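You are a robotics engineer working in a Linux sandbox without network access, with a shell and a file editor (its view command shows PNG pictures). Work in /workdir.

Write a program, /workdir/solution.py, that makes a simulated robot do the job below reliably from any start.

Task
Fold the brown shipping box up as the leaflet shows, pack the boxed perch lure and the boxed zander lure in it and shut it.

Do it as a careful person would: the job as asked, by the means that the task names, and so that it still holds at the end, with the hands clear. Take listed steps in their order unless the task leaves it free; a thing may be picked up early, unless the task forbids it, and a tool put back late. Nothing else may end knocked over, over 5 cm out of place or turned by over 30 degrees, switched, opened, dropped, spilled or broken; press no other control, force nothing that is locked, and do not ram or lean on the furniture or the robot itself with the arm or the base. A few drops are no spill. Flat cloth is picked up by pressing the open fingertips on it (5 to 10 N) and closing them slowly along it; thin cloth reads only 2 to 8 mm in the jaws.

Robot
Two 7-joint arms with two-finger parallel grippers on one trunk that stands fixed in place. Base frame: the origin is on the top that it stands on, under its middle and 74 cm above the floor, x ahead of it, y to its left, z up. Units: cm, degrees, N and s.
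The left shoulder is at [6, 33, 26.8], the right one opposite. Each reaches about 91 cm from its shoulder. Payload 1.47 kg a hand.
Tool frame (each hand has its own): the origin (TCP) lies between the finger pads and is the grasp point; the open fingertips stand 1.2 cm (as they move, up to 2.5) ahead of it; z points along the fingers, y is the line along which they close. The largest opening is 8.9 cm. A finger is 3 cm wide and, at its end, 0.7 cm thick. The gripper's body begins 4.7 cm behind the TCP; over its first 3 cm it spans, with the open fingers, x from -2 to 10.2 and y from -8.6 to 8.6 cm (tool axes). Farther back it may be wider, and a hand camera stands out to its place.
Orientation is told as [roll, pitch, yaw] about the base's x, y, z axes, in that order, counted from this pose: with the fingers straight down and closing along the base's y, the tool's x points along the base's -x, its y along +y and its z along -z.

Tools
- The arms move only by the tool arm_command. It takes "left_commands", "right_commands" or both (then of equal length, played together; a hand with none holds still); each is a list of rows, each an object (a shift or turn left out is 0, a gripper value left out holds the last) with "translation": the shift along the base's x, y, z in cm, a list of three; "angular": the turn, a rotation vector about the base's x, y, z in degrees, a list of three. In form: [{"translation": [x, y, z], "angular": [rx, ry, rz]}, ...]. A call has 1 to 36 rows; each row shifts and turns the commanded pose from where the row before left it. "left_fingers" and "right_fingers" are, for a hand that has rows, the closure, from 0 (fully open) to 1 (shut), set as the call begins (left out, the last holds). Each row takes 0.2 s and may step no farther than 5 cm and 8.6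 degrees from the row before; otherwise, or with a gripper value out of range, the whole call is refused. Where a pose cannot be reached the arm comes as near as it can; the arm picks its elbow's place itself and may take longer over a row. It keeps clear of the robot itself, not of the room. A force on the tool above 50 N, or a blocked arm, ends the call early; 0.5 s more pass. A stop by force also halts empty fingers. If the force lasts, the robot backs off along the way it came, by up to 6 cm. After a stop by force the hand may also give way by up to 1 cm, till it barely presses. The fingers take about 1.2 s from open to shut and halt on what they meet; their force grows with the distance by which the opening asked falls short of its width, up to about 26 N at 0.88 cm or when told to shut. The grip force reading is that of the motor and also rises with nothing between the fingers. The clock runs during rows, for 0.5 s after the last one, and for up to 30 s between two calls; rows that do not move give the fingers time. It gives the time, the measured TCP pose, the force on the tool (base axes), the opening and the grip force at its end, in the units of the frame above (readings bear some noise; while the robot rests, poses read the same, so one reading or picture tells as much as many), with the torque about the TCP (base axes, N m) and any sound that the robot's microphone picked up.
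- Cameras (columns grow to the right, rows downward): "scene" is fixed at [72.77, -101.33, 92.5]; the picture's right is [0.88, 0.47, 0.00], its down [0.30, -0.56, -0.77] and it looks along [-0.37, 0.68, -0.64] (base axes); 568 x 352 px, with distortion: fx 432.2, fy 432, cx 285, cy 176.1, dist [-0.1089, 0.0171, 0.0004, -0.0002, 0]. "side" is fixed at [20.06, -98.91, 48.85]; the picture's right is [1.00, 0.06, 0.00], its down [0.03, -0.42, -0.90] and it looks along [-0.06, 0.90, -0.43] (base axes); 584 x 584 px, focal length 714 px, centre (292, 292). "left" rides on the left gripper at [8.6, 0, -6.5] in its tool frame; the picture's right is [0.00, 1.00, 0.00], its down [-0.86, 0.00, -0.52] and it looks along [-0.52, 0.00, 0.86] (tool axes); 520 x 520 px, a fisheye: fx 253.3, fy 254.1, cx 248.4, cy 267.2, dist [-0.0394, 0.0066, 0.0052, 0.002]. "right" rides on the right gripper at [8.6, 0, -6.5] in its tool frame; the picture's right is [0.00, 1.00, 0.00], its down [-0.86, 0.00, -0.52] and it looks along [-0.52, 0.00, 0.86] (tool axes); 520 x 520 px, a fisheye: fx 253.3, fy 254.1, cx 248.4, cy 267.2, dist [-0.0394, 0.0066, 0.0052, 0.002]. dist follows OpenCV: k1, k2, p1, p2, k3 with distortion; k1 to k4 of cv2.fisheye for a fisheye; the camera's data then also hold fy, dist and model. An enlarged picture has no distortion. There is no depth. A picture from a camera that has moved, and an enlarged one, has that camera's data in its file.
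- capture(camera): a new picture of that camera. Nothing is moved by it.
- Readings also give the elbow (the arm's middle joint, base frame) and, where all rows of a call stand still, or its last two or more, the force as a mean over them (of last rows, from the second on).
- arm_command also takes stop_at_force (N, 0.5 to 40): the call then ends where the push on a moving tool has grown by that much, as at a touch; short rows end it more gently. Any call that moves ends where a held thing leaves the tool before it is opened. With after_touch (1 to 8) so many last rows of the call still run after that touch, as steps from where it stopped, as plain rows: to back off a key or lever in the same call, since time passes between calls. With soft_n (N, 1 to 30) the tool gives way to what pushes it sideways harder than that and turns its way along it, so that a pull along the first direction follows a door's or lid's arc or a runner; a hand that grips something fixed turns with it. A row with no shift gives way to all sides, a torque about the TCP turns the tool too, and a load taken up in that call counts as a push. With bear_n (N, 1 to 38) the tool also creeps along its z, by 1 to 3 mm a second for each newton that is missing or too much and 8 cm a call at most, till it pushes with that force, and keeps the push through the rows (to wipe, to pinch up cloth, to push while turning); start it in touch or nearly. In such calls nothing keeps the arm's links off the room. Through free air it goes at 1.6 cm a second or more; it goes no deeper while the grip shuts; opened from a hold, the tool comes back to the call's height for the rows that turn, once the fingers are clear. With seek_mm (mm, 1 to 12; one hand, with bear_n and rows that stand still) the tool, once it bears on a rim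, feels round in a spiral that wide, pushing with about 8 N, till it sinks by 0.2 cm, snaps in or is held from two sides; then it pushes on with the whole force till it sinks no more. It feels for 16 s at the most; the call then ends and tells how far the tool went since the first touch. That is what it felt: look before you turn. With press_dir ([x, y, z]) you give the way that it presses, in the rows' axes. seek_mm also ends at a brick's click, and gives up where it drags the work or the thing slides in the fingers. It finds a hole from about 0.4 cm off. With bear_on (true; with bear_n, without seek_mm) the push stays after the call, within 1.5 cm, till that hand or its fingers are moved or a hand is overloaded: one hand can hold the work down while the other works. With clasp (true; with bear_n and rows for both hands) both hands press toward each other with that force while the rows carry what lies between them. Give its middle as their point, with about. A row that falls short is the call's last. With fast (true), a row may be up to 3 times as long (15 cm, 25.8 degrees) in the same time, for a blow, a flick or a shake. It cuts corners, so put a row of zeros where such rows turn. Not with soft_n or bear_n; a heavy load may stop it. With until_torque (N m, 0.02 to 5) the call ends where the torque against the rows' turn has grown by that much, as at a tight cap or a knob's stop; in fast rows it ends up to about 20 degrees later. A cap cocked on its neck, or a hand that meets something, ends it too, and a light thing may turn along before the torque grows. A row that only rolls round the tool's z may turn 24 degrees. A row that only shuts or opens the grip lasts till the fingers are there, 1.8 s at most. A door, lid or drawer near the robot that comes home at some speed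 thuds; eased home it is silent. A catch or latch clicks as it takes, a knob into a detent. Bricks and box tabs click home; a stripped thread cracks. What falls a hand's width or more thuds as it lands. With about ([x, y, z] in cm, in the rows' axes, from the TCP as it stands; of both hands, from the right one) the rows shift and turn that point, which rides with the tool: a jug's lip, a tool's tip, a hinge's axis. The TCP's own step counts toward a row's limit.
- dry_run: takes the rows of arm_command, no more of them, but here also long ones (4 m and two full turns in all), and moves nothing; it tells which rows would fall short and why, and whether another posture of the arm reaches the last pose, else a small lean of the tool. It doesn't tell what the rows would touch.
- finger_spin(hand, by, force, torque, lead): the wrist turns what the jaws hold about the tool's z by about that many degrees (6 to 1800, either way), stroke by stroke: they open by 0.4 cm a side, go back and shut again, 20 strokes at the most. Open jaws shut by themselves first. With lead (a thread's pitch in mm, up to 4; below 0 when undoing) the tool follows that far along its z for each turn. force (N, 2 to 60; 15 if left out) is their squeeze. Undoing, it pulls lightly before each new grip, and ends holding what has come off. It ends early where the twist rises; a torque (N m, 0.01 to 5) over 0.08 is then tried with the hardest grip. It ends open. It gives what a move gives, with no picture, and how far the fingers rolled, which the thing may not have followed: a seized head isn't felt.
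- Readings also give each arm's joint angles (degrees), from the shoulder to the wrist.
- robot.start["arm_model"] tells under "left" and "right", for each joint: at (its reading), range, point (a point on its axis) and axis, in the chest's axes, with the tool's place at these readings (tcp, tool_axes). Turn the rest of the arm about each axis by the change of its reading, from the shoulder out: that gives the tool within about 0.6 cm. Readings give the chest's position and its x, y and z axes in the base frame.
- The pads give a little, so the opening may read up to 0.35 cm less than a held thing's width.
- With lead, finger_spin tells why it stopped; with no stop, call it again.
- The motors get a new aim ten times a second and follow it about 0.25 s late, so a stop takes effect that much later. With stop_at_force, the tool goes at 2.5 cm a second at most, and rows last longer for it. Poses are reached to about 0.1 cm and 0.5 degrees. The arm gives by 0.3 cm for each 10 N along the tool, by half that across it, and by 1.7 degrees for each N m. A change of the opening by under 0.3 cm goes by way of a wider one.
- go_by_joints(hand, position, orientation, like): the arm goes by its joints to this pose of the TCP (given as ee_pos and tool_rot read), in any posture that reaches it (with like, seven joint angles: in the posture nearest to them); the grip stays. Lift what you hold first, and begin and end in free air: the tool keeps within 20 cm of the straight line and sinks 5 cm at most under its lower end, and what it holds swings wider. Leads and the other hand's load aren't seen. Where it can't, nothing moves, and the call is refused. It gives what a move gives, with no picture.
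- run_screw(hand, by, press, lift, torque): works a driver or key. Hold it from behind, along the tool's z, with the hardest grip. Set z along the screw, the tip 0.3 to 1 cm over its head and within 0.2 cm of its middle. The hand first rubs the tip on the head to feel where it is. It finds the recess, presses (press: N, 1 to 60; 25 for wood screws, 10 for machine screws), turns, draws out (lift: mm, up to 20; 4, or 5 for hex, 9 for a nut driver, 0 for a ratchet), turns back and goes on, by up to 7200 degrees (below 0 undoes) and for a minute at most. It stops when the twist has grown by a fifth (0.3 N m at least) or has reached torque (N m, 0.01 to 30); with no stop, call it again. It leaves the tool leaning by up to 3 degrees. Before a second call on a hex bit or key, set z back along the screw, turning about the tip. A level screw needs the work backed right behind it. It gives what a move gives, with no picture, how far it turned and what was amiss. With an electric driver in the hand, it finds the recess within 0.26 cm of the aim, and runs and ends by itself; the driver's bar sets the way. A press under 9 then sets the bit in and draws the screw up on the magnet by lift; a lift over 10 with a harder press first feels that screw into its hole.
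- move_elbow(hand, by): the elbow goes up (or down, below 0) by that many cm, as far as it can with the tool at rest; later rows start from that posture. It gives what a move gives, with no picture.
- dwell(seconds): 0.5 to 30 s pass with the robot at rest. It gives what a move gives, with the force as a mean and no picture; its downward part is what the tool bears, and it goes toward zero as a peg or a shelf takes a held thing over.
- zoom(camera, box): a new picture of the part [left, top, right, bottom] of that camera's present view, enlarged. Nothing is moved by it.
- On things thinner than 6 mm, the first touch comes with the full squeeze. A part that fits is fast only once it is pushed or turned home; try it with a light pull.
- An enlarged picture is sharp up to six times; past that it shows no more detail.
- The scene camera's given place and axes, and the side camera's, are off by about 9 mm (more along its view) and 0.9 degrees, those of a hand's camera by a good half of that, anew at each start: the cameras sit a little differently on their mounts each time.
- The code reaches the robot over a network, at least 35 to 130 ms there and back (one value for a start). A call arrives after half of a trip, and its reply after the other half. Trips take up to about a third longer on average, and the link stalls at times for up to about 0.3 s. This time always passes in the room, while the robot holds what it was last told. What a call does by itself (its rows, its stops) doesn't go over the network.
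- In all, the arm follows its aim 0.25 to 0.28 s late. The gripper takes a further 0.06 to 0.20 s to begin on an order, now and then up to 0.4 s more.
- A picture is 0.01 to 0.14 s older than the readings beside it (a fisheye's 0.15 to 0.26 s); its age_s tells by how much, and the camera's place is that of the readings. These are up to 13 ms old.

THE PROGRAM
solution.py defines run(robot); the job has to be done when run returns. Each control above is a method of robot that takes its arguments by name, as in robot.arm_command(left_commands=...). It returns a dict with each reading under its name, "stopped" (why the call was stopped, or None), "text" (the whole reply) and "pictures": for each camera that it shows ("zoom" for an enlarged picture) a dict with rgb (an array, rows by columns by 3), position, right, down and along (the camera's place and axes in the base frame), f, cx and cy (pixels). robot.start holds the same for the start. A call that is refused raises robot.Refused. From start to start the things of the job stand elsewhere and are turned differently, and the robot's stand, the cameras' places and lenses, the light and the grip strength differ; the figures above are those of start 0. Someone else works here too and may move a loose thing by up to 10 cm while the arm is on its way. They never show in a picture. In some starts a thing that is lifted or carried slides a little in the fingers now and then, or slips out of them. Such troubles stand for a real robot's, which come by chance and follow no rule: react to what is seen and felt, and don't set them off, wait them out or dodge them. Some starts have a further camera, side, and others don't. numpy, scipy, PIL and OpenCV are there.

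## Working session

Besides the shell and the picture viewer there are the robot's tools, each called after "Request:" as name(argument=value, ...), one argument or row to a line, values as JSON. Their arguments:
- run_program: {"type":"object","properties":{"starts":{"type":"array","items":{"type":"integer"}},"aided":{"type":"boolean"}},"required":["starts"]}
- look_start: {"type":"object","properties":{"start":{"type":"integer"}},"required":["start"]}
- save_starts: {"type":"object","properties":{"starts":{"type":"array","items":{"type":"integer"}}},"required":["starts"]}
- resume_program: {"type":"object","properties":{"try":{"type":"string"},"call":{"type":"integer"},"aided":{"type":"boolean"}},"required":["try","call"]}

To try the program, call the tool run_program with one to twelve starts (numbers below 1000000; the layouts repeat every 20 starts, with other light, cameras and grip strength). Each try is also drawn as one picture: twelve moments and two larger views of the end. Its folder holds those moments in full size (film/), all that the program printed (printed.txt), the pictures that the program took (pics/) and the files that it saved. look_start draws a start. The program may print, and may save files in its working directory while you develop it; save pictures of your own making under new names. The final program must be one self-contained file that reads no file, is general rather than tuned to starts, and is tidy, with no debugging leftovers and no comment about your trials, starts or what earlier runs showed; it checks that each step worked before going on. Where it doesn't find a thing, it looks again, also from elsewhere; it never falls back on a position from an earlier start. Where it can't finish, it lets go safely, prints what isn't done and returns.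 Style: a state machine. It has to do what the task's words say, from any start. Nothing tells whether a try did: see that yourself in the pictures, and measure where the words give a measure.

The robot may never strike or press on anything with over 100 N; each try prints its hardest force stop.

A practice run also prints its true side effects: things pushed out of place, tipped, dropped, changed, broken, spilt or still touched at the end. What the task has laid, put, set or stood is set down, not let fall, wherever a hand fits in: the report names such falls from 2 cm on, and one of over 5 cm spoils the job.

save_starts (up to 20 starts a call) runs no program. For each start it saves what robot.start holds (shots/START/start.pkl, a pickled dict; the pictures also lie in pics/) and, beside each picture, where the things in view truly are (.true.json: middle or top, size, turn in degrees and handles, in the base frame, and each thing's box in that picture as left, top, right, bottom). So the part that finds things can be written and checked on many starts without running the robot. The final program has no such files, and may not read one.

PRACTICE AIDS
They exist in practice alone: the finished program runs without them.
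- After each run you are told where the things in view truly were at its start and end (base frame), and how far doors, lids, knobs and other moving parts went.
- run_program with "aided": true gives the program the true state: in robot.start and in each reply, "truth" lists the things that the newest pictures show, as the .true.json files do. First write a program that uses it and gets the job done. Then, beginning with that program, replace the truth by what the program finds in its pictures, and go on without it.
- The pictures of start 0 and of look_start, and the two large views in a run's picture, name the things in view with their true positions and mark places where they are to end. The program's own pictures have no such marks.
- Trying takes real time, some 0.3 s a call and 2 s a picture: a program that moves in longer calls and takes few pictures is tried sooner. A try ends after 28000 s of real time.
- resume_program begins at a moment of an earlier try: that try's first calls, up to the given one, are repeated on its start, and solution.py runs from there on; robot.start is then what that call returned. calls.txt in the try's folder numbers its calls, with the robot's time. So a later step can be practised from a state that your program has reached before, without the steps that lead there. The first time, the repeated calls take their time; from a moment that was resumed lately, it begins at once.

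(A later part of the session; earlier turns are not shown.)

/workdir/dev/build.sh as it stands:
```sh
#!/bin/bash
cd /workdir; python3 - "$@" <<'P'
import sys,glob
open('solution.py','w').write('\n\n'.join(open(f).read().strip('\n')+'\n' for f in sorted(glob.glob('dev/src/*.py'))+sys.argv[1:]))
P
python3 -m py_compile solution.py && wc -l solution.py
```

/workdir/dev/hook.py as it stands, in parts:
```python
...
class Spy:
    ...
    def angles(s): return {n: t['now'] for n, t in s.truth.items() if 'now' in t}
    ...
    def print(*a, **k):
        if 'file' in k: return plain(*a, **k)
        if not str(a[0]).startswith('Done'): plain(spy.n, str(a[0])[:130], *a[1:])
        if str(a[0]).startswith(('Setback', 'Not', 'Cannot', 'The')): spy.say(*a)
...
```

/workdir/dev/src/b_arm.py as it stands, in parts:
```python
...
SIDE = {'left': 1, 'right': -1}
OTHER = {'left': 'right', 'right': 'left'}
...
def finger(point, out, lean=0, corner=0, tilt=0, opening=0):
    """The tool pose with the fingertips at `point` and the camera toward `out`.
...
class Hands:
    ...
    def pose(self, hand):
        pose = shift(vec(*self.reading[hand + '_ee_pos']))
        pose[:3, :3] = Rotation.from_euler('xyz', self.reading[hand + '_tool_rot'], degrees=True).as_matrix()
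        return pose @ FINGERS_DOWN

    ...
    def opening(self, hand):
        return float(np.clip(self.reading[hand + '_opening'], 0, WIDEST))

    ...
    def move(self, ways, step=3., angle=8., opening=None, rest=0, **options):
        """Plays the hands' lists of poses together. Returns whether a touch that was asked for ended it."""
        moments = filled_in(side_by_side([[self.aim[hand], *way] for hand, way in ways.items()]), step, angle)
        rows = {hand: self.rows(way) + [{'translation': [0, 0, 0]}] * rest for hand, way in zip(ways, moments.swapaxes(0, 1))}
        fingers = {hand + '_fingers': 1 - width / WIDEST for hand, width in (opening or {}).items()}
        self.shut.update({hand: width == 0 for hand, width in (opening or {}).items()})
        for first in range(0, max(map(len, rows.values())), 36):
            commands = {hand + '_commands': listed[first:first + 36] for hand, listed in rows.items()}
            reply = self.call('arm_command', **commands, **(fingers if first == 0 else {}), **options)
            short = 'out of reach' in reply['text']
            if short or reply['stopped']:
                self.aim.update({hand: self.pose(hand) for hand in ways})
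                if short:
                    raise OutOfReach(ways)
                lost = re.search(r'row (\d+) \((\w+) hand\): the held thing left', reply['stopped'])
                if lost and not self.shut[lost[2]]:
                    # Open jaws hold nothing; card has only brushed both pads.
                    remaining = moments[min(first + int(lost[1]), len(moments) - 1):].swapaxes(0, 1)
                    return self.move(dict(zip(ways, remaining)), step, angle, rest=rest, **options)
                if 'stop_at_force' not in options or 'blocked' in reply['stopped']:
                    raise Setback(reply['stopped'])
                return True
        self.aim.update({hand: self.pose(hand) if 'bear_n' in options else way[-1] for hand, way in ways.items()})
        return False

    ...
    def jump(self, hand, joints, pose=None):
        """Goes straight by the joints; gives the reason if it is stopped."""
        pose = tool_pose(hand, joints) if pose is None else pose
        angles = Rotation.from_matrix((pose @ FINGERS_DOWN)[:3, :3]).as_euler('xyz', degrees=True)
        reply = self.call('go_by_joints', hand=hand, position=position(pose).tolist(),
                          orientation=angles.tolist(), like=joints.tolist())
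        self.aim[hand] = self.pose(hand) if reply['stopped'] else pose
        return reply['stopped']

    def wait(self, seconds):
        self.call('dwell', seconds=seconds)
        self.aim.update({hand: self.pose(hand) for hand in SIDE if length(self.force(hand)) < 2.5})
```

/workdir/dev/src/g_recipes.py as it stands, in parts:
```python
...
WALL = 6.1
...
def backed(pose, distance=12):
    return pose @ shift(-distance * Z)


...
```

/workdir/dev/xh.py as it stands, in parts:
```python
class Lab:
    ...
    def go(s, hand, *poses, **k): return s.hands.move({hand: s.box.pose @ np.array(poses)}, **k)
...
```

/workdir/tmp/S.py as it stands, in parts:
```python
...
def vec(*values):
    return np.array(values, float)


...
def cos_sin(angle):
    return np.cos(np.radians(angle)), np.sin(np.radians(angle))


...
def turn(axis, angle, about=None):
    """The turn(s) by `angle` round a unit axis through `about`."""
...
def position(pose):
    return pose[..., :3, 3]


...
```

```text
The box is folded, packed and shut.

start 1008: the program ran to its end; ended at 1197 s after 604 calls; force stops 0; side effects: none; picture: runs/071_start1008/film.png
truly, at the start (base frame, cm): brown shipping box middle [17.3, -6.4, 0.2], turned 176.0 degrees; boxed perch lure middle [24.4, 31.3, 1.9], turned 8.0 degrees; brown shipping box inside top [17.3, -6.6, 0.3], turned 176.0 degrees; boxed zander lure middle [23.2, 39.8, 1.9], turned 8.0 degrees; boxed roach lure middle [21.9, 48.3, 1.9], turned 8.0 degrees; order board middle [23.3, 39.0, 0.6], turned 8.0 degrees; brown shipping box left front ear middle [30.4, 1.9, 0.2], turned to -0.0 degrees (shut 90.0, open 0.0); brown shipping box left side middle [29.8, -7.3, 0.2], turned to -0.0 degrees (shut 90.0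, open 0.0); brown shipping box left back ear middle [29.1, -16.6, 0.2], turned to 0.0 degrees (shut 90.0, open 0.0); brown shipping box front wall middle [18.0, 3.3, 0.2], turned to -0.0 degrees (shut 90.0, open 0.0); brown shipping box wall top middle [18.3, 6.7, 0.2], turned to 0.0 degrees (shut 90.0, open 0.0); brown shipping box inner wall middle [18.5, 10.0, 0.2], turned to 0.0 degrees (shut 90.0, open 0.0)
truly, at the end (base frame, cm): brown shipping box middle [29.9, -5.7, 0.2], turned -179.0 degrees; boxed perch lure middle [30.0, -3.5, 1.3], turned 1.0 degrees; brown shipping box inside top [29.9, -5.9, 0.3], turned -179.0 degrees; boxed zander lure middle [30.1, -9.1, 1.3], turned 180.0 degrees; brown shipping box wall top middle [29.8, 0.7, 6.3], turned to 82.7 degrees (shut 90.0, open 0.0); brown shipping box lid middle [29.9, -6.4, 6.3], turned to 91.4 degrees (shut 90.0, open 0.0); brown shipping box lid flap middle [29.8, -0.2, 3.8], turned to 88.4 degrees (shut 90.0, open 0.0); brown shipping box inner wall middle [29.8, 0.3, 3.3], turned to 96.6 degrees (shut 90.0, open 0.0); brown shipping box front wall middle [29.8, 1.0, 3.2], turned to 89.6 degrees (shut 90.0, open 0.0); brown shipping box left front ear middle [36.3, 0.7, 3.2], turned to 89.6 degrees (shut 90.0, open 0.0); brown shipping box back wall middle [30.0, -12.5, 3.2], turned to 87.9 degrees (shut 90.0, open 0.0); brown shipping box right front ear middle [23.4, 0.6, 3.2], turned to 89.6 degrees (shut 90.0, open 0.0); brown shipping box left back ear middle [36.4, -12.0, 3.2], turned to 89.5 degrees (shut 90.0, open 0.0); brown shipping box right back ear middle [23.5, -12.1, 3.2], turned to 89.5 degrees (shut 90.0, open 0.0); brown shipping box left lid wing middle [38.9, -6.0, 4.1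], turned to 89.8 degrees (shut 90.0, open 0.0); brown shipping box right lid wing middle [21.0, -6.2, 4.1], turned to 90.8 degrees (shut 90.0, open 0.0)
truly, parts that move: brown shipping box left front ear turns from 90 (shut) to 0 (open) degrees: -0 at the start, -29 to 149.5 on the way, 89.6 at the end; brown shipping box left side turns from 90 (shut) to 0 (open) degrees: -0 at the start, -0 to 147.4 on the way, 89.6 at the end; brown shipping box left back ear turns from 90 (shut) to 0 (open) degrees: 0 at the start, -28.9 to 148.4 on the way, 89.5 at the end; brown shipping box front wall turns from 90 (shut) to 0 (open) degrees: -0 at the start, -0 to 90.4 on the way, 89.6 at the end; brown shipping box wall top turns from 90 (shut) to 0 (open) degrees: 0 at the start, 0 to 98.2 on the way, 82.7 at the end; brown shipping box inner wall turns from 90 (shut) to 0 (open) degrees: 0 at the start, 0 to 109.2 on the way, 96.6 at the end; brown shipping box right front ear turns from 90 (shut) to 0 (open) degrees: -0 at the start, -51.6 to 152.2 on the way, 89.6 at the end; brown shipping box left lid wing turns from 90 (shut) to 0 (open) degrees: 0 at the start, -0.1 to 162.2 on the way, 89.8 at the end
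Done: raise the left side.
Done: raise the right side.
Done: fold the right front ear in.
Done: fold the left front ear in.
Done: fold the right back ear in.
Done: fold the left back ear in.
Done: roll the front wall over.
Done: lock the front wall.
Done: crease the right wing.
Done: crease the flap.
Done: crease the left wing.
Done: raise the back wall.
Done: pack the perch lure.
Setback: the left arm cannot go there.
Done: pack the zander lure.
Done: shut the lid.
The box is folded, packed and shut.

start 1009: the program ran to its end; ended at 1086 s after 538 calls; force stops 0; side effects: none; picture: runs/071_start1009/film.png
truly, at the start (base frame, cm): brown shipping box middle [31.9, -8.4, 0.2], turned 126.0 degrees; boxed perch lure middle [30.4, 17.0, 1.9], turned 18.0 degrees; brown shipping box inside top [31.8, -8.5, 0.3], turned 126.0 degrees; boxed zander lure middle [27.8, 25.2, 1.9], turned 18.0 degrees; brown shipping box front wall middle [39.8, -2.7, 0.2], turned to -0.0 degrees (shut 90.0, open 0.0); brown shipping box left side middle [39.3, -18.5, 0.2], turned to -0.0 degrees (shut 90.0, open 0.0); brown shipping box left front ear middle [46.8, -13.0, 0.2], turned to -0.0 degrees (shut 90.0, open 0.0); brown shipping box wall top middle [42.5, -0.6, 0.2], turned to -0.0 degrees (shut 90.0, open 0.0); brown shipping box inner wall middle [45.2, 1.3, 0.2], turned to -0.0 degrees (shut 90.0, open 0.0); brown shipping box back wall middle [24.1, -14.2, 0.2], turned to -0.0 degrees (shut 90.0, open 0.0); brown shipping box left back ear middle [31.8, -23.9, 0.2], turned to 0.0 degrees (shut 90.0, open 0.0); order board middle [28.0, 24.5, 0.6], turned 18.0 degrees; brown shipping box right side middle [24.6, 1.7, 0.2], turned to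 -0.0 degrees (shut 90.0, open 0.0); brown shipping box right front ear middle [32.1, 7.1, 0.2], turned to -0.0 degrees (shut 90.0, open 0.0); boxed roach lure middle [25.1, 33.4, 1.9], turned 18.0 degrees; brown shipping box right back ear middle [17.1, -3.8, 0.2], turned to 0.0 degrees (shut 90.0, open 0.0)
truly, at the end (base frame, cm): brown shipping box middle [39.0, -8.7, 0.2], turned 176.0 degrees; boxed perch lure middle [39.2, -6.5, 1.3], turned -3.0 degrees; boxed zander lure middle [38.7, -12.3, 1.3], turned -4.0 degrees; brown shipping box wall top middle [39.5, -2.4, 6.3], turned to 83.4 degrees (shut 90.0, open 0.0); brown shipping box lid flap middle [39.4, -3.2, 3.8], turned to 88.5 degrees (shut 90.0, open 0.0); brown shipping box lid middle [39.0, -9.4, 6.3], turned to 91.3 degrees (shut 90.0, open 0.0); brown shipping box inner wall middle [39.5, -2.7, 3.3], turned to 95.8 degrees (shut 90.0, open 0.0); brown shipping box front wall middle [39.5, -2.0, 3.2], turned to 89.6 degrees (shut 90.0, open 0.0); brown shipping box right front ear middle [33.0, -1.9, 3.2], turned to 89.6 degrees (shut 90.0, open 0.0); brown shipping box left front ear middle [46.0, -2.8, 3.2], turned to 89.6 degrees (shut 90.0, open 0.0); brown shipping box back wall middle [38.6, -15.4, 3.2], turned to 87.9 degrees (shut 90.0, open 0.0); brown shipping box right back ear middle [32.1, -14.6, 3.2], turned to 89.5 degrees (shut 90.0, open 0.0); brown shipping box right lid wing middle [30.2, -8.4, 4.1], turned to 93.2 degrees (shut 90.0, open 0.0); brown shipping box left lid wing middle [47.9, -9.7, 4.1], turned to 90.3 degrees (shut 90.0, open 0.0); brown shipping box right side middle [29.6, -8.0, 3.2], turned to 89.5 degrees (shut 90.0, open 0.0); brown shipping box left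 side middle [48.4, -9.4, 3.2], turned to 89.8 degrees (shut 90.0, open 0.0)
truly, parts that move: brown shipping box front wall turns from 90 (shut) to 0 (open) degrees: -0 at the start, -0 to 90.4 on the way, 89.6 at the end; brown shipping box left side turns from 90 (shut) to 0 (open) degrees: -0 at the start, -0 to 152 on the way, 89.8 at the end; brown shipping box left front ear turns from 90 (shut) to 0 (open) degrees: -0 at the start, -47.5 to 153.8 on the way, 89.6 at the end; brown shipping box wall top turns from 90 (shut) to 0 (open) degrees: -0 at the start, -0 to 98.2 on the way, 83.4 at the end; brown shipping box inner wall turns from 90 (shut) to 0 (open) degrees: -0 at the start, -0 to 109.2 on the way, 95.8 at the end; brown shipping box back wall turns from 90 (shut) to 0 (open) degrees: -0 at the start, -0.3 to 90.4 on the way, 87.9 at the end; brown shipping box left back ear turns from 90 (shut) to 0 (open) degrees: 0 at the start, -47.4 to 151.3 on the way, 89.5 at the end; brown shipping box right side turns from 90 (shut) to 0 (open) degrees: -0 at the start, -0 to 149.7 on the way, 89.5 at the end
Done: raise the left side.
Done: raise the right side.
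Done: fold the left front ear in.
Done: fold the right front ear in.
Done: fold the left back ear in.
Done: fold the right back ear in.
Done: roll the front wall over.
Done: lock the front wall.
Done: crease the flap.
Done: crease the right wing.
Done: crease the left wing.
Done: raise the back wall.
Done: pack the perch lure.
Done: pack the zander lure.
Done: shut the lid.
The box is folded, packed and shut.

start 1010: the program ran to its end; ended at 1334 s after 678 calls; force stops 0; side effects: none; picture: runs/071_start1010/film.png
truly, at the start (base frame, cm): brown shipping box middle [8.3, 15.3, 0.2], turned 92.0 degrees; boxed perch lure middle [17.6, 53.5, 1.9], turned 84.0 degrees; brown shipping box inside top [8.1, 15.3, 0.3], turned 92.0 degrees; boxed zander lure middle [9.0, 54.3, 1.9], turned 84.0 degrees; boxed roach lure middle [0.5, 55.2, 1.9], turned 84.0 degrees; order board middle [9.8, 54.3, 0.6], turned 84.0 degrees; brown shipping box inner wall middle [24.7, 15.8, 0.2], turned to -0.0 degrees (shut 90.0, open 0.0); brown shipping box wall top middle [21.4, 15.7, 0.2], turned to -0.0 degrees (shut 90.0, open 0.0); brown shipping box left front ear middle [17.9, 3.1, 0.2], turned to -0.0 degrees (shut 90.0, open 0.0); brown shipping box front wall middle [18.0, 15.6, 0.2], turned to -0.0 degrees (shut 90.0, open 0.0); brown shipping box left side middle [8.7, 2.8, 0.2], turned to -0.0 degrees (shut 90.0, open 0.0); brown shipping box right front ear middle [17.1, 28.0, 0.2], turned to -0.0 degrees (shut 90.0, open 0.0)
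truly, at the end (base frame, cm): brown shipping box middle [24.1, 0.4, 0.2], turned -177.0 degrees; boxed perch lure middle [24.2, 2.9, 1.3], turned -177.0 degrees; brown shipping box inside top [24.1, 0.3, 0.3], turned -177.0 degrees; boxed zander lure middle [24.3, -3.1, 1.3], turned -177.0 degrees; brown shipping box wall top middle [23.8, 6.8, 6.3], turned to 81.4 degrees (shut 90.0, open 0.0); brown shipping box lid middle [24.1, -0.3, 6.3], turned to 91.4 degrees (shut 90.0, open 0.0); brown shipping box lid flap middle [23.8, 5.9, 3.8], turned to 88.4 degrees (shut 90.0, open 0.0); brown shipping box inner wall middle [23.8, 6.4, 3.3], turned to 97.8 degrees (shut 90.0, open 0.0); brown shipping box front wall middle [23.7, 7.1, 3.2], turned to 89.6 degrees (shut 90.0, open 0.0); brown shipping box left front ear middle [30.2, 7.1, 3.2], turned to 89.6 degrees (shut 90.0, open 0.0); brown shipping box back wall middle [24.4, -6.3, 3.2], turned to 87.9 degrees (shut 90.0, open 0.0); brown shipping box right front ear middle [17.3, 6.5, 3.2], turned to 89.6 degrees (shut 90.0, open 0.0); brown shipping box right back ear middle [17.9, -6.2, 3.2], turned to 89.5 degrees (shut 90.0, open 0.0); brown shipping box left lid wing middle [33.0, 0.5, 4.1], turned to 90.5 degrees (shut 90.0, open 0.0); brown shipping box right lid wing middle [15.2, -0.4, 4.1], turned to 92.7 degrees (shut 90.0, open 0.0); brown shipping box left side middle [33.5, 0.9, 3.2], turned to 89.7 degrees (shut 90.0, open 0.0)
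truly, parts that move: brown shipping box inner wall turns from 90 (shut) to 0 (open) degrees: -0 at the start, -0 to 109.3 on the way, 97.8 at the end; brown shipping box wall top turns from 90 (shut) to 0 (open) degrees: -0 at the start, -0 to 98.2 on the way, 81.4 at the end; brown shipping box left front ear turns from 90 (shut) to 0 (open) degrees: -0 at the start, -46.6 to 151 on the way, 89.6 at the end; brown shipping box front wall turns from 90 (shut) to 0 (open) degrees: -0 at the start, -0.2 to 90.5 on the way, 89.6 at the end; brown shipping box left side turns from 90 (shut) to 0 (open) degrees: -0 at the start, -0 to 151.7 on the way, 89.7 at the end; brown shipping box right front ear turns from 90 (shut) to 0 (open) degrees: -0 at the start, -36.1 to 150.8 on the way, 89.6 at the end; brown shipping box right side turns from 90 (shut) to 0 (open) degrees: -0 at the start, -0 to 149 on the way, 89.5 at the end; brown shipping box back wall turns from 90 (shut) to 0 (open) degrees: -0 at the start, -0.7 to 90.4 on the way, 87.9 at the end
Done: raise the left side.
Done: raise the right side.
Done: fold the right front ear in.
Done: fold the left front ear in.
Done: fold the left back ear in.
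Done: fold the right back ear in.
Done: roll the front wall over.
Done: lock the front wall.
Done: crease the right wing.
Done: crease the left wing.
Done: crease the flap.
Done: raise the back wall.
Done: pack the perch lure.
Setback: the left arm cannot go there.
Setback: the left arm cannot go there.
Done: pack the zander lure.
Done: shut the lid.
The box is folded, packed and shut.

start 1011: the program ran to its end; ended at 1115 s after 536 calls; force stops 0; side effects: none; picture: runs/071_start1011/film.png
truly, at the start (base frame, cm): brown shipping box middle [27.8, 0.0, 0.2], turned 109.0 degrees; boxed perch lure middle [22.9, 25.6, 1.9], turned -13.0 degrees; brown shipping box inside top [27.7, -0.1, 0.3], turned 109.0 degrees; boxed zander lure middle [24.9, 33.9, 1.9], turned -13.0 degrees; brown shipping box inner wall middle [43.4, 5.4, 0.2], turned to -0.0 degrees (shut 90.0, open 0.0); brown shipping box wall top middle [40.2, 4.3, 0.2], turned to -0.0 degrees (shut 90.0, open 0.0); brown shipping box front wall middle [37.0, 3.2, 0.2], turned to -0.0 degrees (shut 90.0, open 0.0); brown shipping box left front ear middle [40.7, -8.7, 0.2], turned to -0.0 degrees (shut 90.0, open 0.0); boxed roach lure middle [26.9, 42.3, 1.9], turned -13.0 degrees; brown shipping box left side middle [31.9, -11.8, 0.2], turned to -0.0 degrees (shut 90.0, open 0.0); brown shipping box right front ear middle [32.5, 14.8, 0.2], turned to -0.0 degrees (shut 90.0, open 0.0); order board middle [24.7, 33.2, 0.6], turned -13.0 degrees; brown shipping box right side middle [23.7, 11.8, 0.2], turned to -0.0 degrees (shut 90.0, open 0.0); brown shipping box left back ear middle [23.2, -14.8, 0.2], turned to 0.0 degrees (shut 90.0, open 0.0); brown shipping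 box back wall middle [18.6, -3.2, 0.2], turned to -0.0 degrees (shut 90.0, open 0.0); brown shipping box right back ear middle [15.0, 8.7, 0.2], turned to 0.0 degrees (shut 90.0, open 0.0)
truly, at the end (base frame, cm): brown shipping box middle [38.7, -0.4, 0.2], turned -21.0 degrees; boxed perch lure middle [38.1, -2.6, 1.3], turned -21.0 degrees; brown shipping box inside top [38.8, -0.2, 0.3], turned -21.0 degrees; boxed zander lure middle [39.9, 2.9, 1.3], turned -21.0 degrees; brown shipping box wall top middle [36.5, -6.3, 6.3], turned to 81.4 degrees (shut 90.0, open 0.0); brown shipping box lid middle [39.0, 0.3, 6.3], turned to 91.2 degrees (shut 90.0, open 0.0); brown shipping box lid flap middle [36.7, -5.5, 3.8], turned to 88.6 degrees (shut 90.0, open 0.0); brown shipping box inner wall middle [36.6, -6.0, 3.3], turned to 97.9 degrees (shut 90.0, open 0.0); brown shipping box front wall middle [36.3, -6.6, 3.2], turned to 89.6 degrees (shut 90.0, open 0.0); brown shipping box left front ear middle [30.4, -4.0, 3.2], turned to 89.6 degrees (shut 90.0, open 0.0); brown shipping box back wall middle [41.2, 5.9, 3.2], turned to 87.9 degrees (shut 90.0, open 0.0); brown shipping box right front ear middle [42.5, -8.6, 3.2], turned to 89.6 degrees (shut 90.0, open 0.0); brown shipping box right back ear middle [47.1, 3.2, 3.2], turned to 89.5 degrees (shut 90.0, open 0.0); brown shipping box left back ear middle [35.0, 7.9, 3.2], turned to 89.5 degrees (shut 90.0, open 0.0); brown shipping box left lid wing middle [30.6, 3.2, 4.1], turned to 90.7 degrees (shut 90.0, open 0.0); brown shipping box right lid wing middle [47.1, -3.2, 4.1], turned to 93.2 degrees (shut 90.0, open 0.0)
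truly, parts that move: brown shipping box inner wall turns from 90 (shut) to 0 (open) degrees: -0 at the start, -0 to 109.8 on the way, 97.9 at the end; brown shipping box wall top turns from 90 (shut) to 0 (open) degrees: -0 at the start, -0 to 97.8 on the way, 81.4 at the end; brown shipping box front wall turns from 90 (shut) to 0 (open) degrees: -0 at the start, -0.1 to 90.4 on the way, 89.6 at the end; brown shipping box left front ear turns from 90 (shut) to 0 (open) degrees: -0 at the start, -52.8 to 149.8 on the way, 89.6 at the end; brown shipping box left side turns from 90 (shut) to 0 (open) degrees: -0 at the start, -0 to 153.4 on the way, 89.8 at the end; brown shipping box right front ear turns from 90 (shut) to 0 (open) degrees: -0 at the start, -43.5 to 151.9 on the way, 89.6 at the end; brown shipping box right side turns from 90 (shut) to 0 (open) degrees: -0 at the start, -0 to 151 on the way, 89.4 at the end; brown shipping box left back ear turns from 90 (shut) to 0 (open) degrees: 0 at the start, -52.7 to 153.6 on the way, 89.5 at the end
Done: raise the left side.
Done: raise the right side.
Done: fold the left back ear in.
Done: fold the right back ear in.
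Done: fold the right front ear in.
Done: fold the left front ear in.
Done: roll the front wall over.
Done: lock the front wall.
Done: crease the right wing.
Done: crease the left wing.
Done: crease the flap.
Done: raise the back wall.
Done: pack the perch lure.
Done: pack the zander lure.
Done: shut the lid.
The box is folded, packed and shut.
```

```bash
cd /workdir; ls runs/071_start1000 runs/071_start1000/film; ls runs/071_start1000/pics | wc -l; awk 'NR>=228 && NR<=420' runs/071_start1000/calls.txt | sed 's/arm_command/A/; s/go_by_joints/G/; s/capture/C/; s/dwell/W/; s/ s / /' | tr '\n' ';' | cut -c1-3500
```

```text
runs/071_start1000:
calls.txt
film
film.png
pics
printed.txt
solution.py

runs/071_start1000/film:
00_0s.png
01_41s.png
02_76s.png
03_117s.png
04_173s.png
05_246s.png
06_349s.png
07_484s.png
08_663s.png
09_775s.png
10_909s.png
11_1013s.png
222
228 451.3 A;229 456.3 A;230 460.9 W;231 466.9 A;232 469.3 A;233 471.5 A;234 473.1 A;235 474.5 A;236 475.6 W;237 475.7 C;238 475.8 C;239 483.9 G;240 485.9 G;241 488.8 A;242 488.8 dry_run;243 489.9 W;244 490.0 C;245 490.1 C;246 491.1 A;247 495.3 A;248 497.7 A;249 502.7 A;250 504.7 A;251 506.1 A;252 507.1 W;253 507.2 C;254 507.3 C;255 510.7 A;256 514.7 G;257 520.6 G;258 520.6 dry_run;259 521.7 W;260 521.8 C;261 521.9 C;262 522.9 A;263 528.0 A;264 530.0 A;265 531.4 A;266 533.6 A;267 534.7 W;268 534.8 C;269 539.3 A;270 541.5 A;271 543.7 A;272 544.9 A;273 552.7 A;274 554.3 A;275 558.1 A;276 565.9 A;277 567.7 A;278 572.2 W;279 575.8 A;280 577.4 A;281 578.8 A;282 579.9 W;283 580.0 C;284 580.1 C;285 585.3 G;286 587.3 G;287 588.2 G;288 590.6 A;289 590.7 dry_run;290 591.8 W;291 591.8 C;292 591.9 C;293 593.0 A;294 598.0 A;295 600.1 A;296 601.5 A;297 603.7 A;298 604.8 W;299 604.9 C;300 608.3 A;301 615.0 A;302 617.2 A;303 619.6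 A;304 621.2 A;305 622.6 A;306 624.6 A;307 627.1 A;308 628.3 A;309 629.7 A;310 632.5 A;311 633.6 A;312 634.7 W;313 634.8 C;314 634.9 C;315 643.8 G;316 646.2 G;317 649.1 A;318 650.1 W;319 650.2 C;320 650.3 C;321 657.8 A;322 659.7 G;323 662.7 G;324 662.8 dry_run;325 663.9 W;326 664.0 C;327 664.0 C;328 665.1 A;329 670.1 A;330 672.0 A;331 673.4 A;332 675.6 A;333 676.7 W;334 676.8 C;335 680.2 A;336 686.8 A;337 689.0 A;338 691.2 A;339 692.8 A;340 694.3 A;341 696.3 A;342 698.7 A;343 700.4 A;344 701.8 A;345 704.6 A;346 705.8 A;347 706.9 W;348 707.0 C;349 707.1 C;350 713.6 G;351 715.6 G;352 718.0 G;353 720.8 A;354 721.9 W;355 722.0 C;356 722.0 C;357 733.9 A;358 736.1 G;359 736.1 dry_run;360 737.2 W;361 737.3 C;362 737.4 C;363 738.4 A;364 742.6 A;365 744.8 A;366 747.8 A;367 749.6 A;368 751.0 A;369 752.1 W;370 752.2 C;371 752.3 C;372 755.4 A;373 757.2 G;374 762.0 G;375 764.0 A;376 764.0 dry_run;377 765.1 W;378 765.2 C;379 765.3 C;380 768.1 A;381 773.1 A;382 775.1 A;383 776.5 A;384 778.7 A;385 779.7 W;386 779.8 C;387 783.3 A;388 790.1 A;389 791.2 A;390 792.4 A;391 795.3 A;392 801.6 A;393 803.7 W;394 805.8 W;395 807.9 W;396 810.0 W;397 812.0 W;398 814.1 W;399 816.2 W;400 818.2 W;401 825.9 A;402 826.9 W;403 828.9 A;404 831.1 A;405 834.3 A;406 835.4 W;407 835.5 C;408 835.5 C;409 847.2 G;410 850.9 G;411 853.9 G;412 856.3 A;413 856.3 dry_run;414 857.4 W;415 857.5 C;416 857.6 C;417 858.6 A;418 862.8 A;419 865.2 A;420 873.0 A;
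```

View /workdir/runs/071_start1000/film.png

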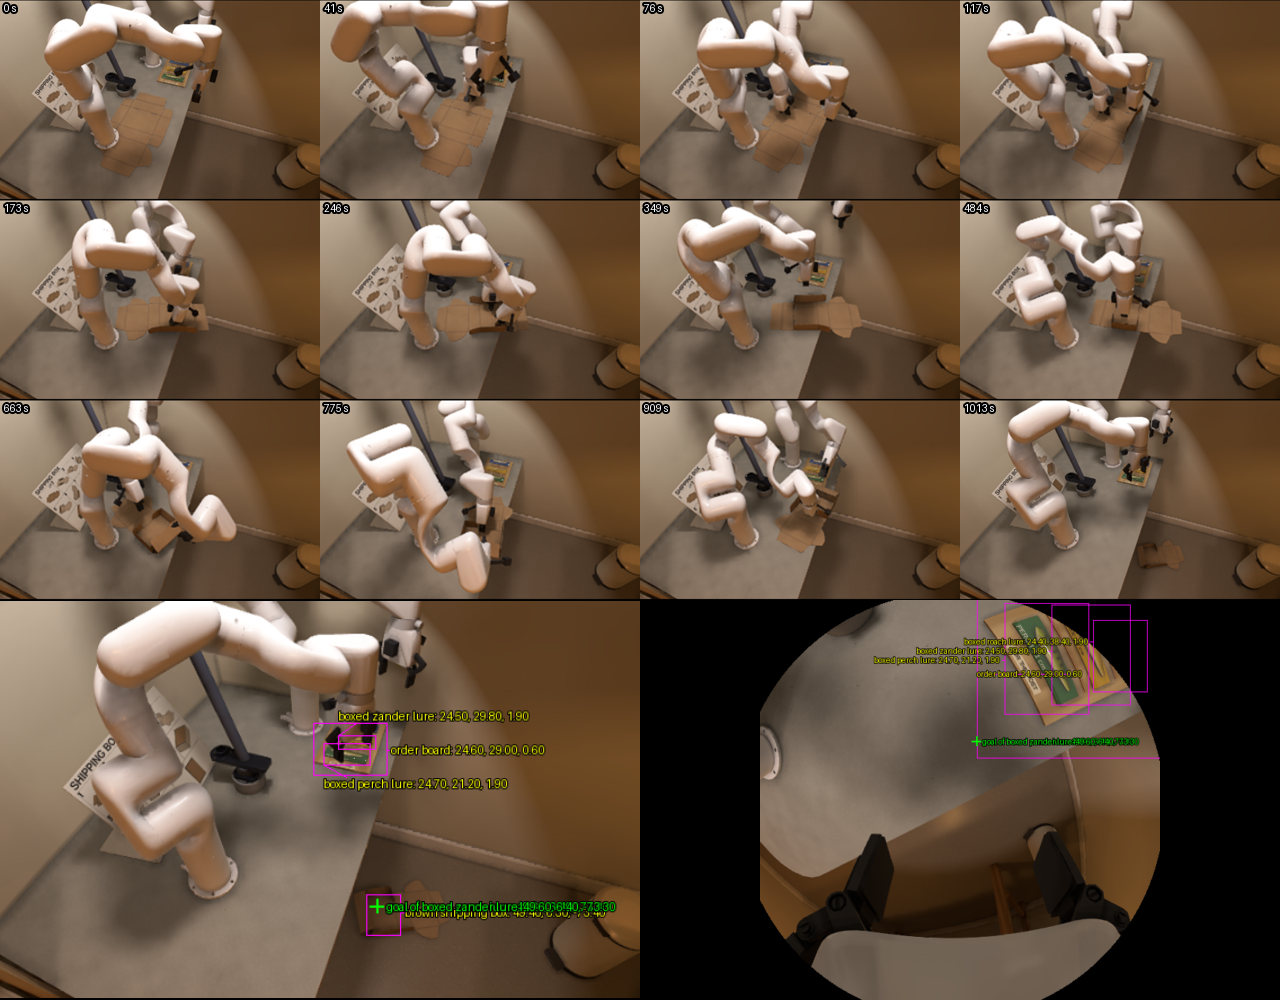

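```bash
cd /workdir; ls runs/071_start1000/pics | grep png | tr '\n' ' ' | cut -c600-1700; echo; awk 'NR>=215 && NR<=330' runs/071_start1004/calls.txt | sed 's/arm_command/A/; s/go_by_joints/G/; s/capture/C/; s/dwell/W/; s/ [0-9.]* s //' | tr '\n' ' '; echo; ls runs/071_start1004/pics | grep png | tr '\n' ' ' | cut -c600-1500; cat dev/xh.py | head -40
```

```text
ight.png 241_left.png 242_right.png 250_left.png 251_right.png 259_left.png 260_right.png 267_left.png 278_left.png 279_right.png 286_left.png 287_right.png 295_left.png 296_right.png 303_left.png 304_right.png 311_right.png 328_left.png 329_right.png 336_left.png 337_right.png 345_right.png 360_left.png 361_right.png 366_left.png 367_right.png 374_left.png 375_right.png 382_right.png 397_left.png 398_right.png 404_left.png 405_right.png 411_left.png 412_right.png 420_left.png 421_right.png 428_left.png 429_right.png 437_right.png 459_left.png 460_right.png 467_left.png 468_right.png 478_left.png 479_right.png 488_left.png 489_right.png 497_left.png 511_left.png 512_right.png 517_left.png 518_right.png 522_left.png 523_right.png 526_left.png 527_right.png 530_left.png 531_right.png 534_left.png 535_right.png 538_left.png 539_right.png 542_left.png 543_right.png 547_left.png 548_right.png 

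215C 216C 217A 218G 219G 220G 221dry_run 222W 223C 224C 225A 226A 227A 228A 229A 230W 231C 232A 233A 234A 235A 236A 237A 238A 239A 240A 241W 242A 243A 244A 245W 246C 247C 248G 249G 250A 251dry_run 252W 253C 254C 255A 256A 257A 258A 259A 260W 261C 262A 263A 264A 265A 266A 267W 268A 269A 270A 271W 272C 273C 274A 275G 276G 277dry_run 278W 279C 280C 281A 282A 283A 284A 285A 286W 287C 288A 289A 290A 291A 292A 293A 294A 295A 296A 297W 298A 299A 300A 301W 302C 303C 304G 305G 306A 307dry_run 308W 309C 310C 311A 312A 313A 314A 315A 316W 317C 318A 319A 320A 321A 322A 323A 324A 325A 326A 327A 328A 329A 330A 
eft.png 236_right.png 243_left.png 244_right.png 253_left.png 254_right.png 261_left.png 262_right.png 270_right.png 286_left.png 287_right.png 294_left.png 295_right.png 302_right.png 314_left.png 315_right.png 322_left.png 323_right.png 330_right.png 346_left.png 347_right.png 354_left.png 355_right.png 362_right.png 378_left.png 379_right.png 385_left.png 386_right.png 393_left.png 394_right.png 401_right.png 416_left.png 417_right.png 425_left.png 426_right.png 433_left.png 434_right.png 441_left.png 442_right.png 449_left.png 464_left.png 465_right.png 470_left.png 471_right.png 
class Lab:
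    def __init__(s, robot, cam='left'):
        s.spy = Spy(robot); s.hands = Hands(s.spy); s.cam = cam
        for c in ('left', 'right', 'scene'): s.hands.call('capture', camera=c)
        s.box = Thing('box', BLANK, s.spy.place(), angles=s.spy.angles()); s.spy.frame = s.box.pose; s.inv = np.linalg.inv(s.box.pose)
    def go(s, hand, *poses, **k): return s.hands.move({hand: s.box.pose @ np.array(poses)}, **k)
    def st(s, tag, hand, corner=0, names=('front wall', 'wall top', 'inner wall')):
        s.hands.call('capture', camera=s.cam); a = s.spy.angles(); o = s.hands.opening(hand)
        tip = position(s.inv @ s.hands.pose(hand) @ shift(vec(corner * PAD, 0, tip_ahead(o)))); R = s.inv[:3, :3]
        print(s.spy.n, tag, np.round(tip, 2).tolist(), 'F', R @ s.hands.force(hand), 'other', R @ s.hands.force(OTHER[hand]), *[f'{short(n)}={a.get(n, np.nan):.0f}' for n in names],
              'box', np.round(apply(s.inv, vec(s.spy.truth['brown shipping box']['centre']))[0], 1), s.hands.heard); s.hands.heard = ''
```

```bash
cd /workdir; cat > dev/t_.py <<'E'
import cv2,numpy as np
def im(r,n): return cv2.putText(np.clip(cv2.imread(f'/workdir/runs/071_start{r}/pics/{n}.png')*1.5,0,255).astype('u1'),f'{r} {n}',(5,20),0,.6,(0,255,0),2)
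rows=[[im(1000,n) for n in ('304_right','328_left','329_right')],[im(1000,n) for n in ('311_right','336_left','337_right')]]
cv2.imwrite('/workdir/tmp/a.png',np.vstack([np.hstack(r) for r in rows]))
E
python3 dev/t_.py; grep -h -A26 "PLAY lock_front" runs/069_start80/log.txt | cut -c1-170 | sed 's/  */ /g'
```

```text
282 584 PLAY lock_front lock the front wall [0] right .. at [ 33.1 -24.3 370. ] score 6.1 cpu 45
283 590 go_ r* tip[ 6.8 -22.2 8.7] F[-0.5 0.1 0.3] o0.0 q[ 28 9 -64 135 46 62 -14] dq3 
284 592 go_ r* tip[ 2.5 -10.9 12.4] F[-0.1 0. 0.7] o0.0 q[ -8 -2 -20 139 33 75 -56] dq20 
285 592 go_ l* tip[-1.1 9.1 11.4] F[0.2 0.1 0.3] o0.0 q[ -65 -15 126 128 42 27 -140] dq0 
286 594 arm r* tip[ 2.5 -11. 12.4] F[ 0.6 -0.4 0.3] o4.5 
288 596 dwe 
290 596 look36 [ 33.1 -24.4 10. ] fw=50 iw=23 lbe=87 lfe=87 ls=85 rbe=85 rfe=87 rs=88 wt=57 
290 596 track box moved [-0.1 -0. -0.3] error [-0.1 0.1 -0.2] 0.0 quality 0.97 321 
291 597 arm l* tip[-1. 9.1 11.5] F[ 0.2 0.3 -0.2] o0.0 r* tip[ 2.4 -11. 12.6] F[-0.7 -0.2 -0.9] o4.5 
292 602 arm stop_at_force=6 l* tip[-1. 4.9 1.1] F[ 0.1 -1.3 0.2] o0.0 
293 604 arm stop_at_force=2 l* tip[-1. 4.6 0.5] F[0.2 0.2 0.9] o0.0 (touch)
294 606 arm bear_n=22 l* tip[-0.9 4.5 0.3] F[-2.9 6.2 21.2] o0.0 
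295 607 dwe l* tip[-0.8 4.4 0.3] F[-3.4 6.2 20.6] o0.0 
296 607 look37 [ 33.2 -24.6 10. ] fw=50 iw=23 lbe=87 lfe=87 ls=85 rbe=85 rfe=87 rs=88 wt=57 
296 607 track box moved [ 0.3 -0.4 -0.1] error [ 0.1 -0.1 -0.2] 0.0 quality 0.94 126 
297 611 arm stop_at_force=6 l tip[-0.8 4.4 0.3] F[-2.3 5.3 20.6] o0.0 r* tip[ 2.5 -11.2 5.7] F[ 0.5 -0.9 -0.1] o4.5 
298 618 arm l tip[-0.8 4.3 0.3] F[-3.1 4.5 22. ] o0.0 r* tip[ 2.6 -5.1 1.6] F[-0.3 -1.2 2.4] o4.6 
299 620 arm l tip[-0.8 4.3 0.3] F[-2.5 4.4 21.8] o0.0 r* tip[ 2.6 -6.6 0.7] F[0.3 3.2 0.8] o4.5 
300 622 arm l tip[-0.8 4. 0.3] F[-1.4 0.6 23.4] o0.0 r* tip[ 2.5 -6.8 0.8] F[-2.3 -5.4 5.7] o1.7 
301 624 dwe l* tip[-0.8 4.1 0.3] F[-1.9 3.1 23.1] o0.0 r* tip[ 2.6 -7. 0.8] F[ 0.7 -10.6 1.7] o0.9 
302 626 arm bear_n=5 l* tip[-0.8 4.4 0.4] F[ 0.6 -0.2 6.7] o0.0 r tip[ 2.6 -6.8 0.7] F[-0.6 -2.1 1.6] o0.9 
303 627 arm l* tip[-1. 9.1 10.9] F[-0.6 0. 0. ] o0.0 r tip[ 2.6 -6.7 0.8] F[0.8 0.7 2.4] o0.9 
304 629 arm r* tip[ 2.6 -6.7 0.7] F[-5.6 0.6 22. ] o0.9 
305 632 arm r* tip[ 2.6 -6.7 0.8] F[-0.7 -0.4 -0.2] o3.0 
306 633 arm r* tip[ 2.5 -6.6 7.9] F[ 0.2 0.2 -0.4] o3.0 
307 634 arm r* tip[ 2.5 -6.6 7. ] F[-0.8 -0.3 0.3] o0.0 
308 637 arm r* tip[ 2.7 -6.6 6.4] F[-6.2 0.6 16.2] o0.0 click, click 
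```

View /workdir/tmp/a.png

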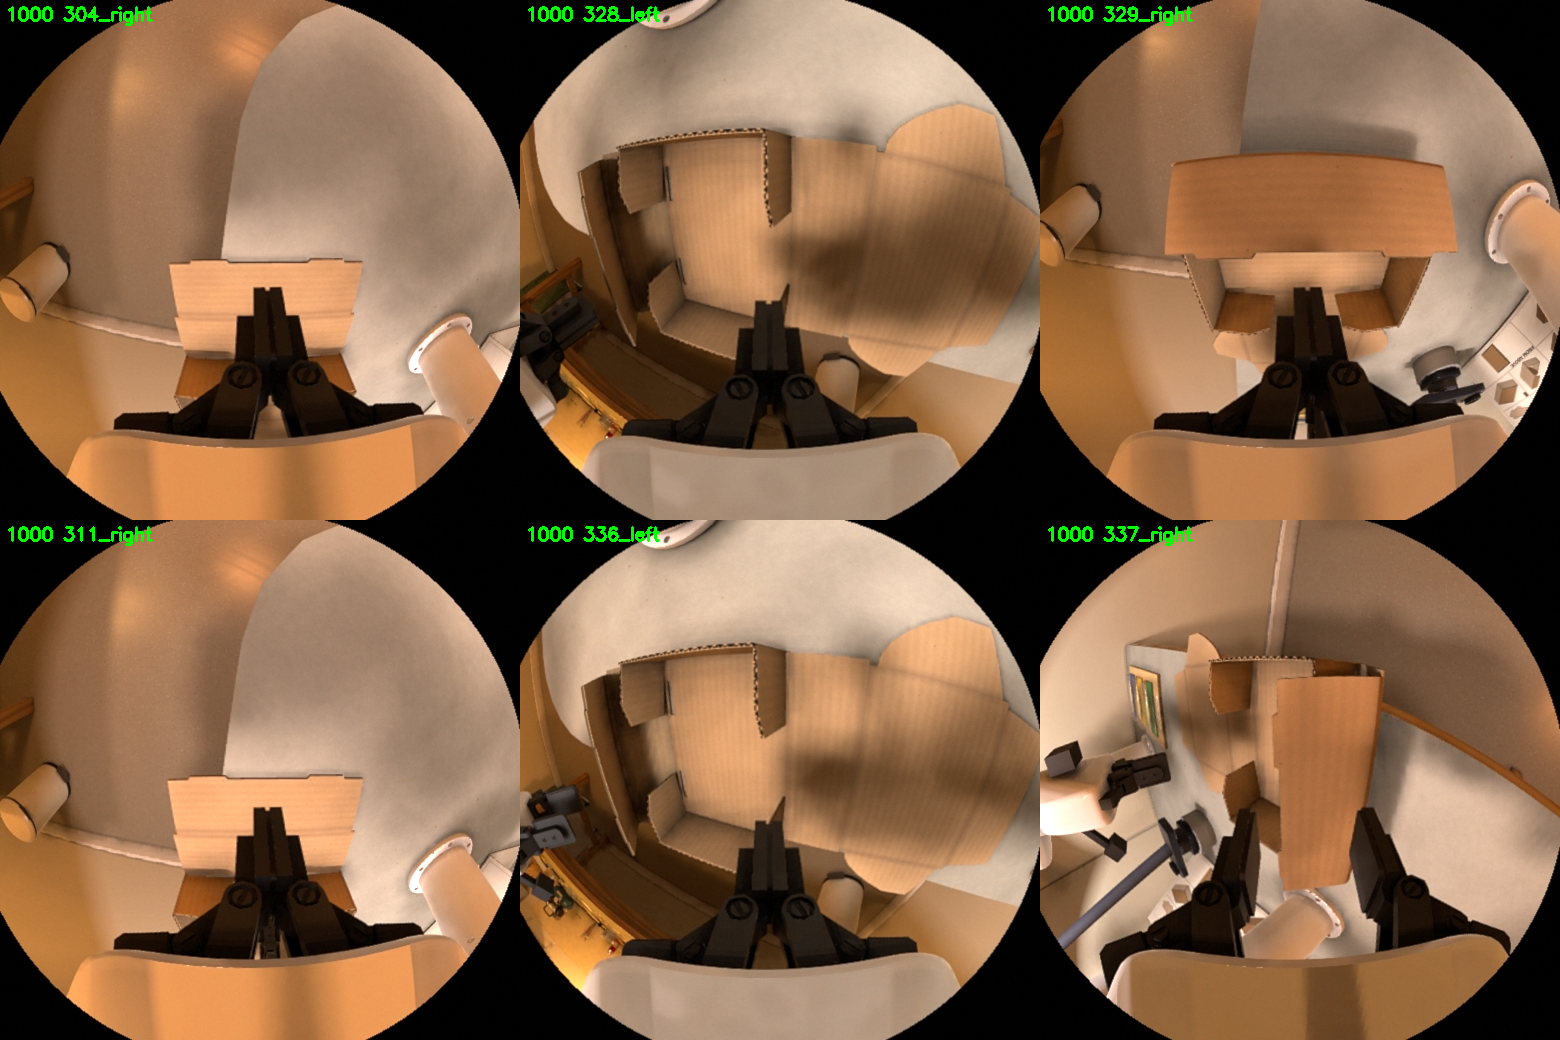

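```bash
cd /workdir; cat > dev/t_.py <<'E'
import cv2,numpy as np
def im(r,n): return cv2.putText(cv2.resize(np.clip(cv2.imread(f'/workdir/runs/071_start{r}/pics/{n}.png')*1.5,0,255).astype('u1')[40:460,50:470],(390,390)),f'{r} {n}',(5,20),0,.6,(0,255,0),2)
rows=[[im(1000,n) for n in ('345_right','360_left','361_right','367_right')],[im(1004,n) for n in ('286_left','287_right','295_right','302_right')],[im(1004,n) for n in ('314_left','315_right','347_right','379_right')]]
cv2.imwrite('/workdir/tmp/a.png',np.vstack([np.hstack(r) for r in rows]))
E
python3 dev/t_.py
cat > dev/x6.py <<'E'
def run(robot):
    L = Lab(robot); H = L.hands; w = max(SIDE, key=H.opening); h = OTHER[w]; L.cam = h
    P = L.inv @ H.pose(w); way = np.sign(P[0, 0]); u = 2.5 * np.sign(P[0, 3]); H.shut[w] = False
    print(w, 'way', way, 'u', u, 'box', L.box.place, L.spy.angles())
    def astride(r, z, lean):
        tip = vec(u, -6.65 - r, z); return turn(X, lean, tip) @ finger(tip + 2.25 * Y, way * X, opening=4.5)
    def at(z): return finger(vec(u, -6.3, z), way * X)
    r = 2 + WALL * cos_sin(L.box.angles['front wall'])[0]
    print('start offset from true', position(P) - position(astride(r, 11, 42)))
    def st(tag): L.st(f'{tag} o{H.opening(w):.2f} g{H.reading[w + "_gripper_force"]}', w)
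    st('start')
    L.go(w, astride(r, 4.3, 42), step=1, stop_at_force=6); st('down')
    L.go(w, astride(0.3, 4.3, 42), step=0.4, angle=3); st('in')
    L.go(w, astride(0.3, 3.6, 28), astride(0.3, 1.5, 0), step=0.4, angle=3); st('upright')
    L.go(w, at(0.7), step=0.3, rest=2); st('low')
    L.go(w, at(0.7), opening={w: 0}, rest=4); st('pinch')
    H.wait(1.5); st('wait')
    H.move({h: [H.aim[h]]}, bear_n=5, press_dir=[0, 0, -1], rest=4); H.move({h: [backed(H.aim[h])]}); st('let up')
    L.go(w, at(0), step=0.15, rest=2); st('load')
    L.go(w, at(0), opening={w: 3}, rest=4); st('open')
    L.go(w, at(8)); st('up')
    L.go(w, at(7), opening={w: 0}, rest=3); st('shut')
    L.go(w, at(5.8), step=0.15, rest=3); st('press')
    L.go(w, at(13)); st('end')
E
dev/build.sh dev/hook.py dev/xh.py dev/x6.py
```

```text
2347 solution.py
```

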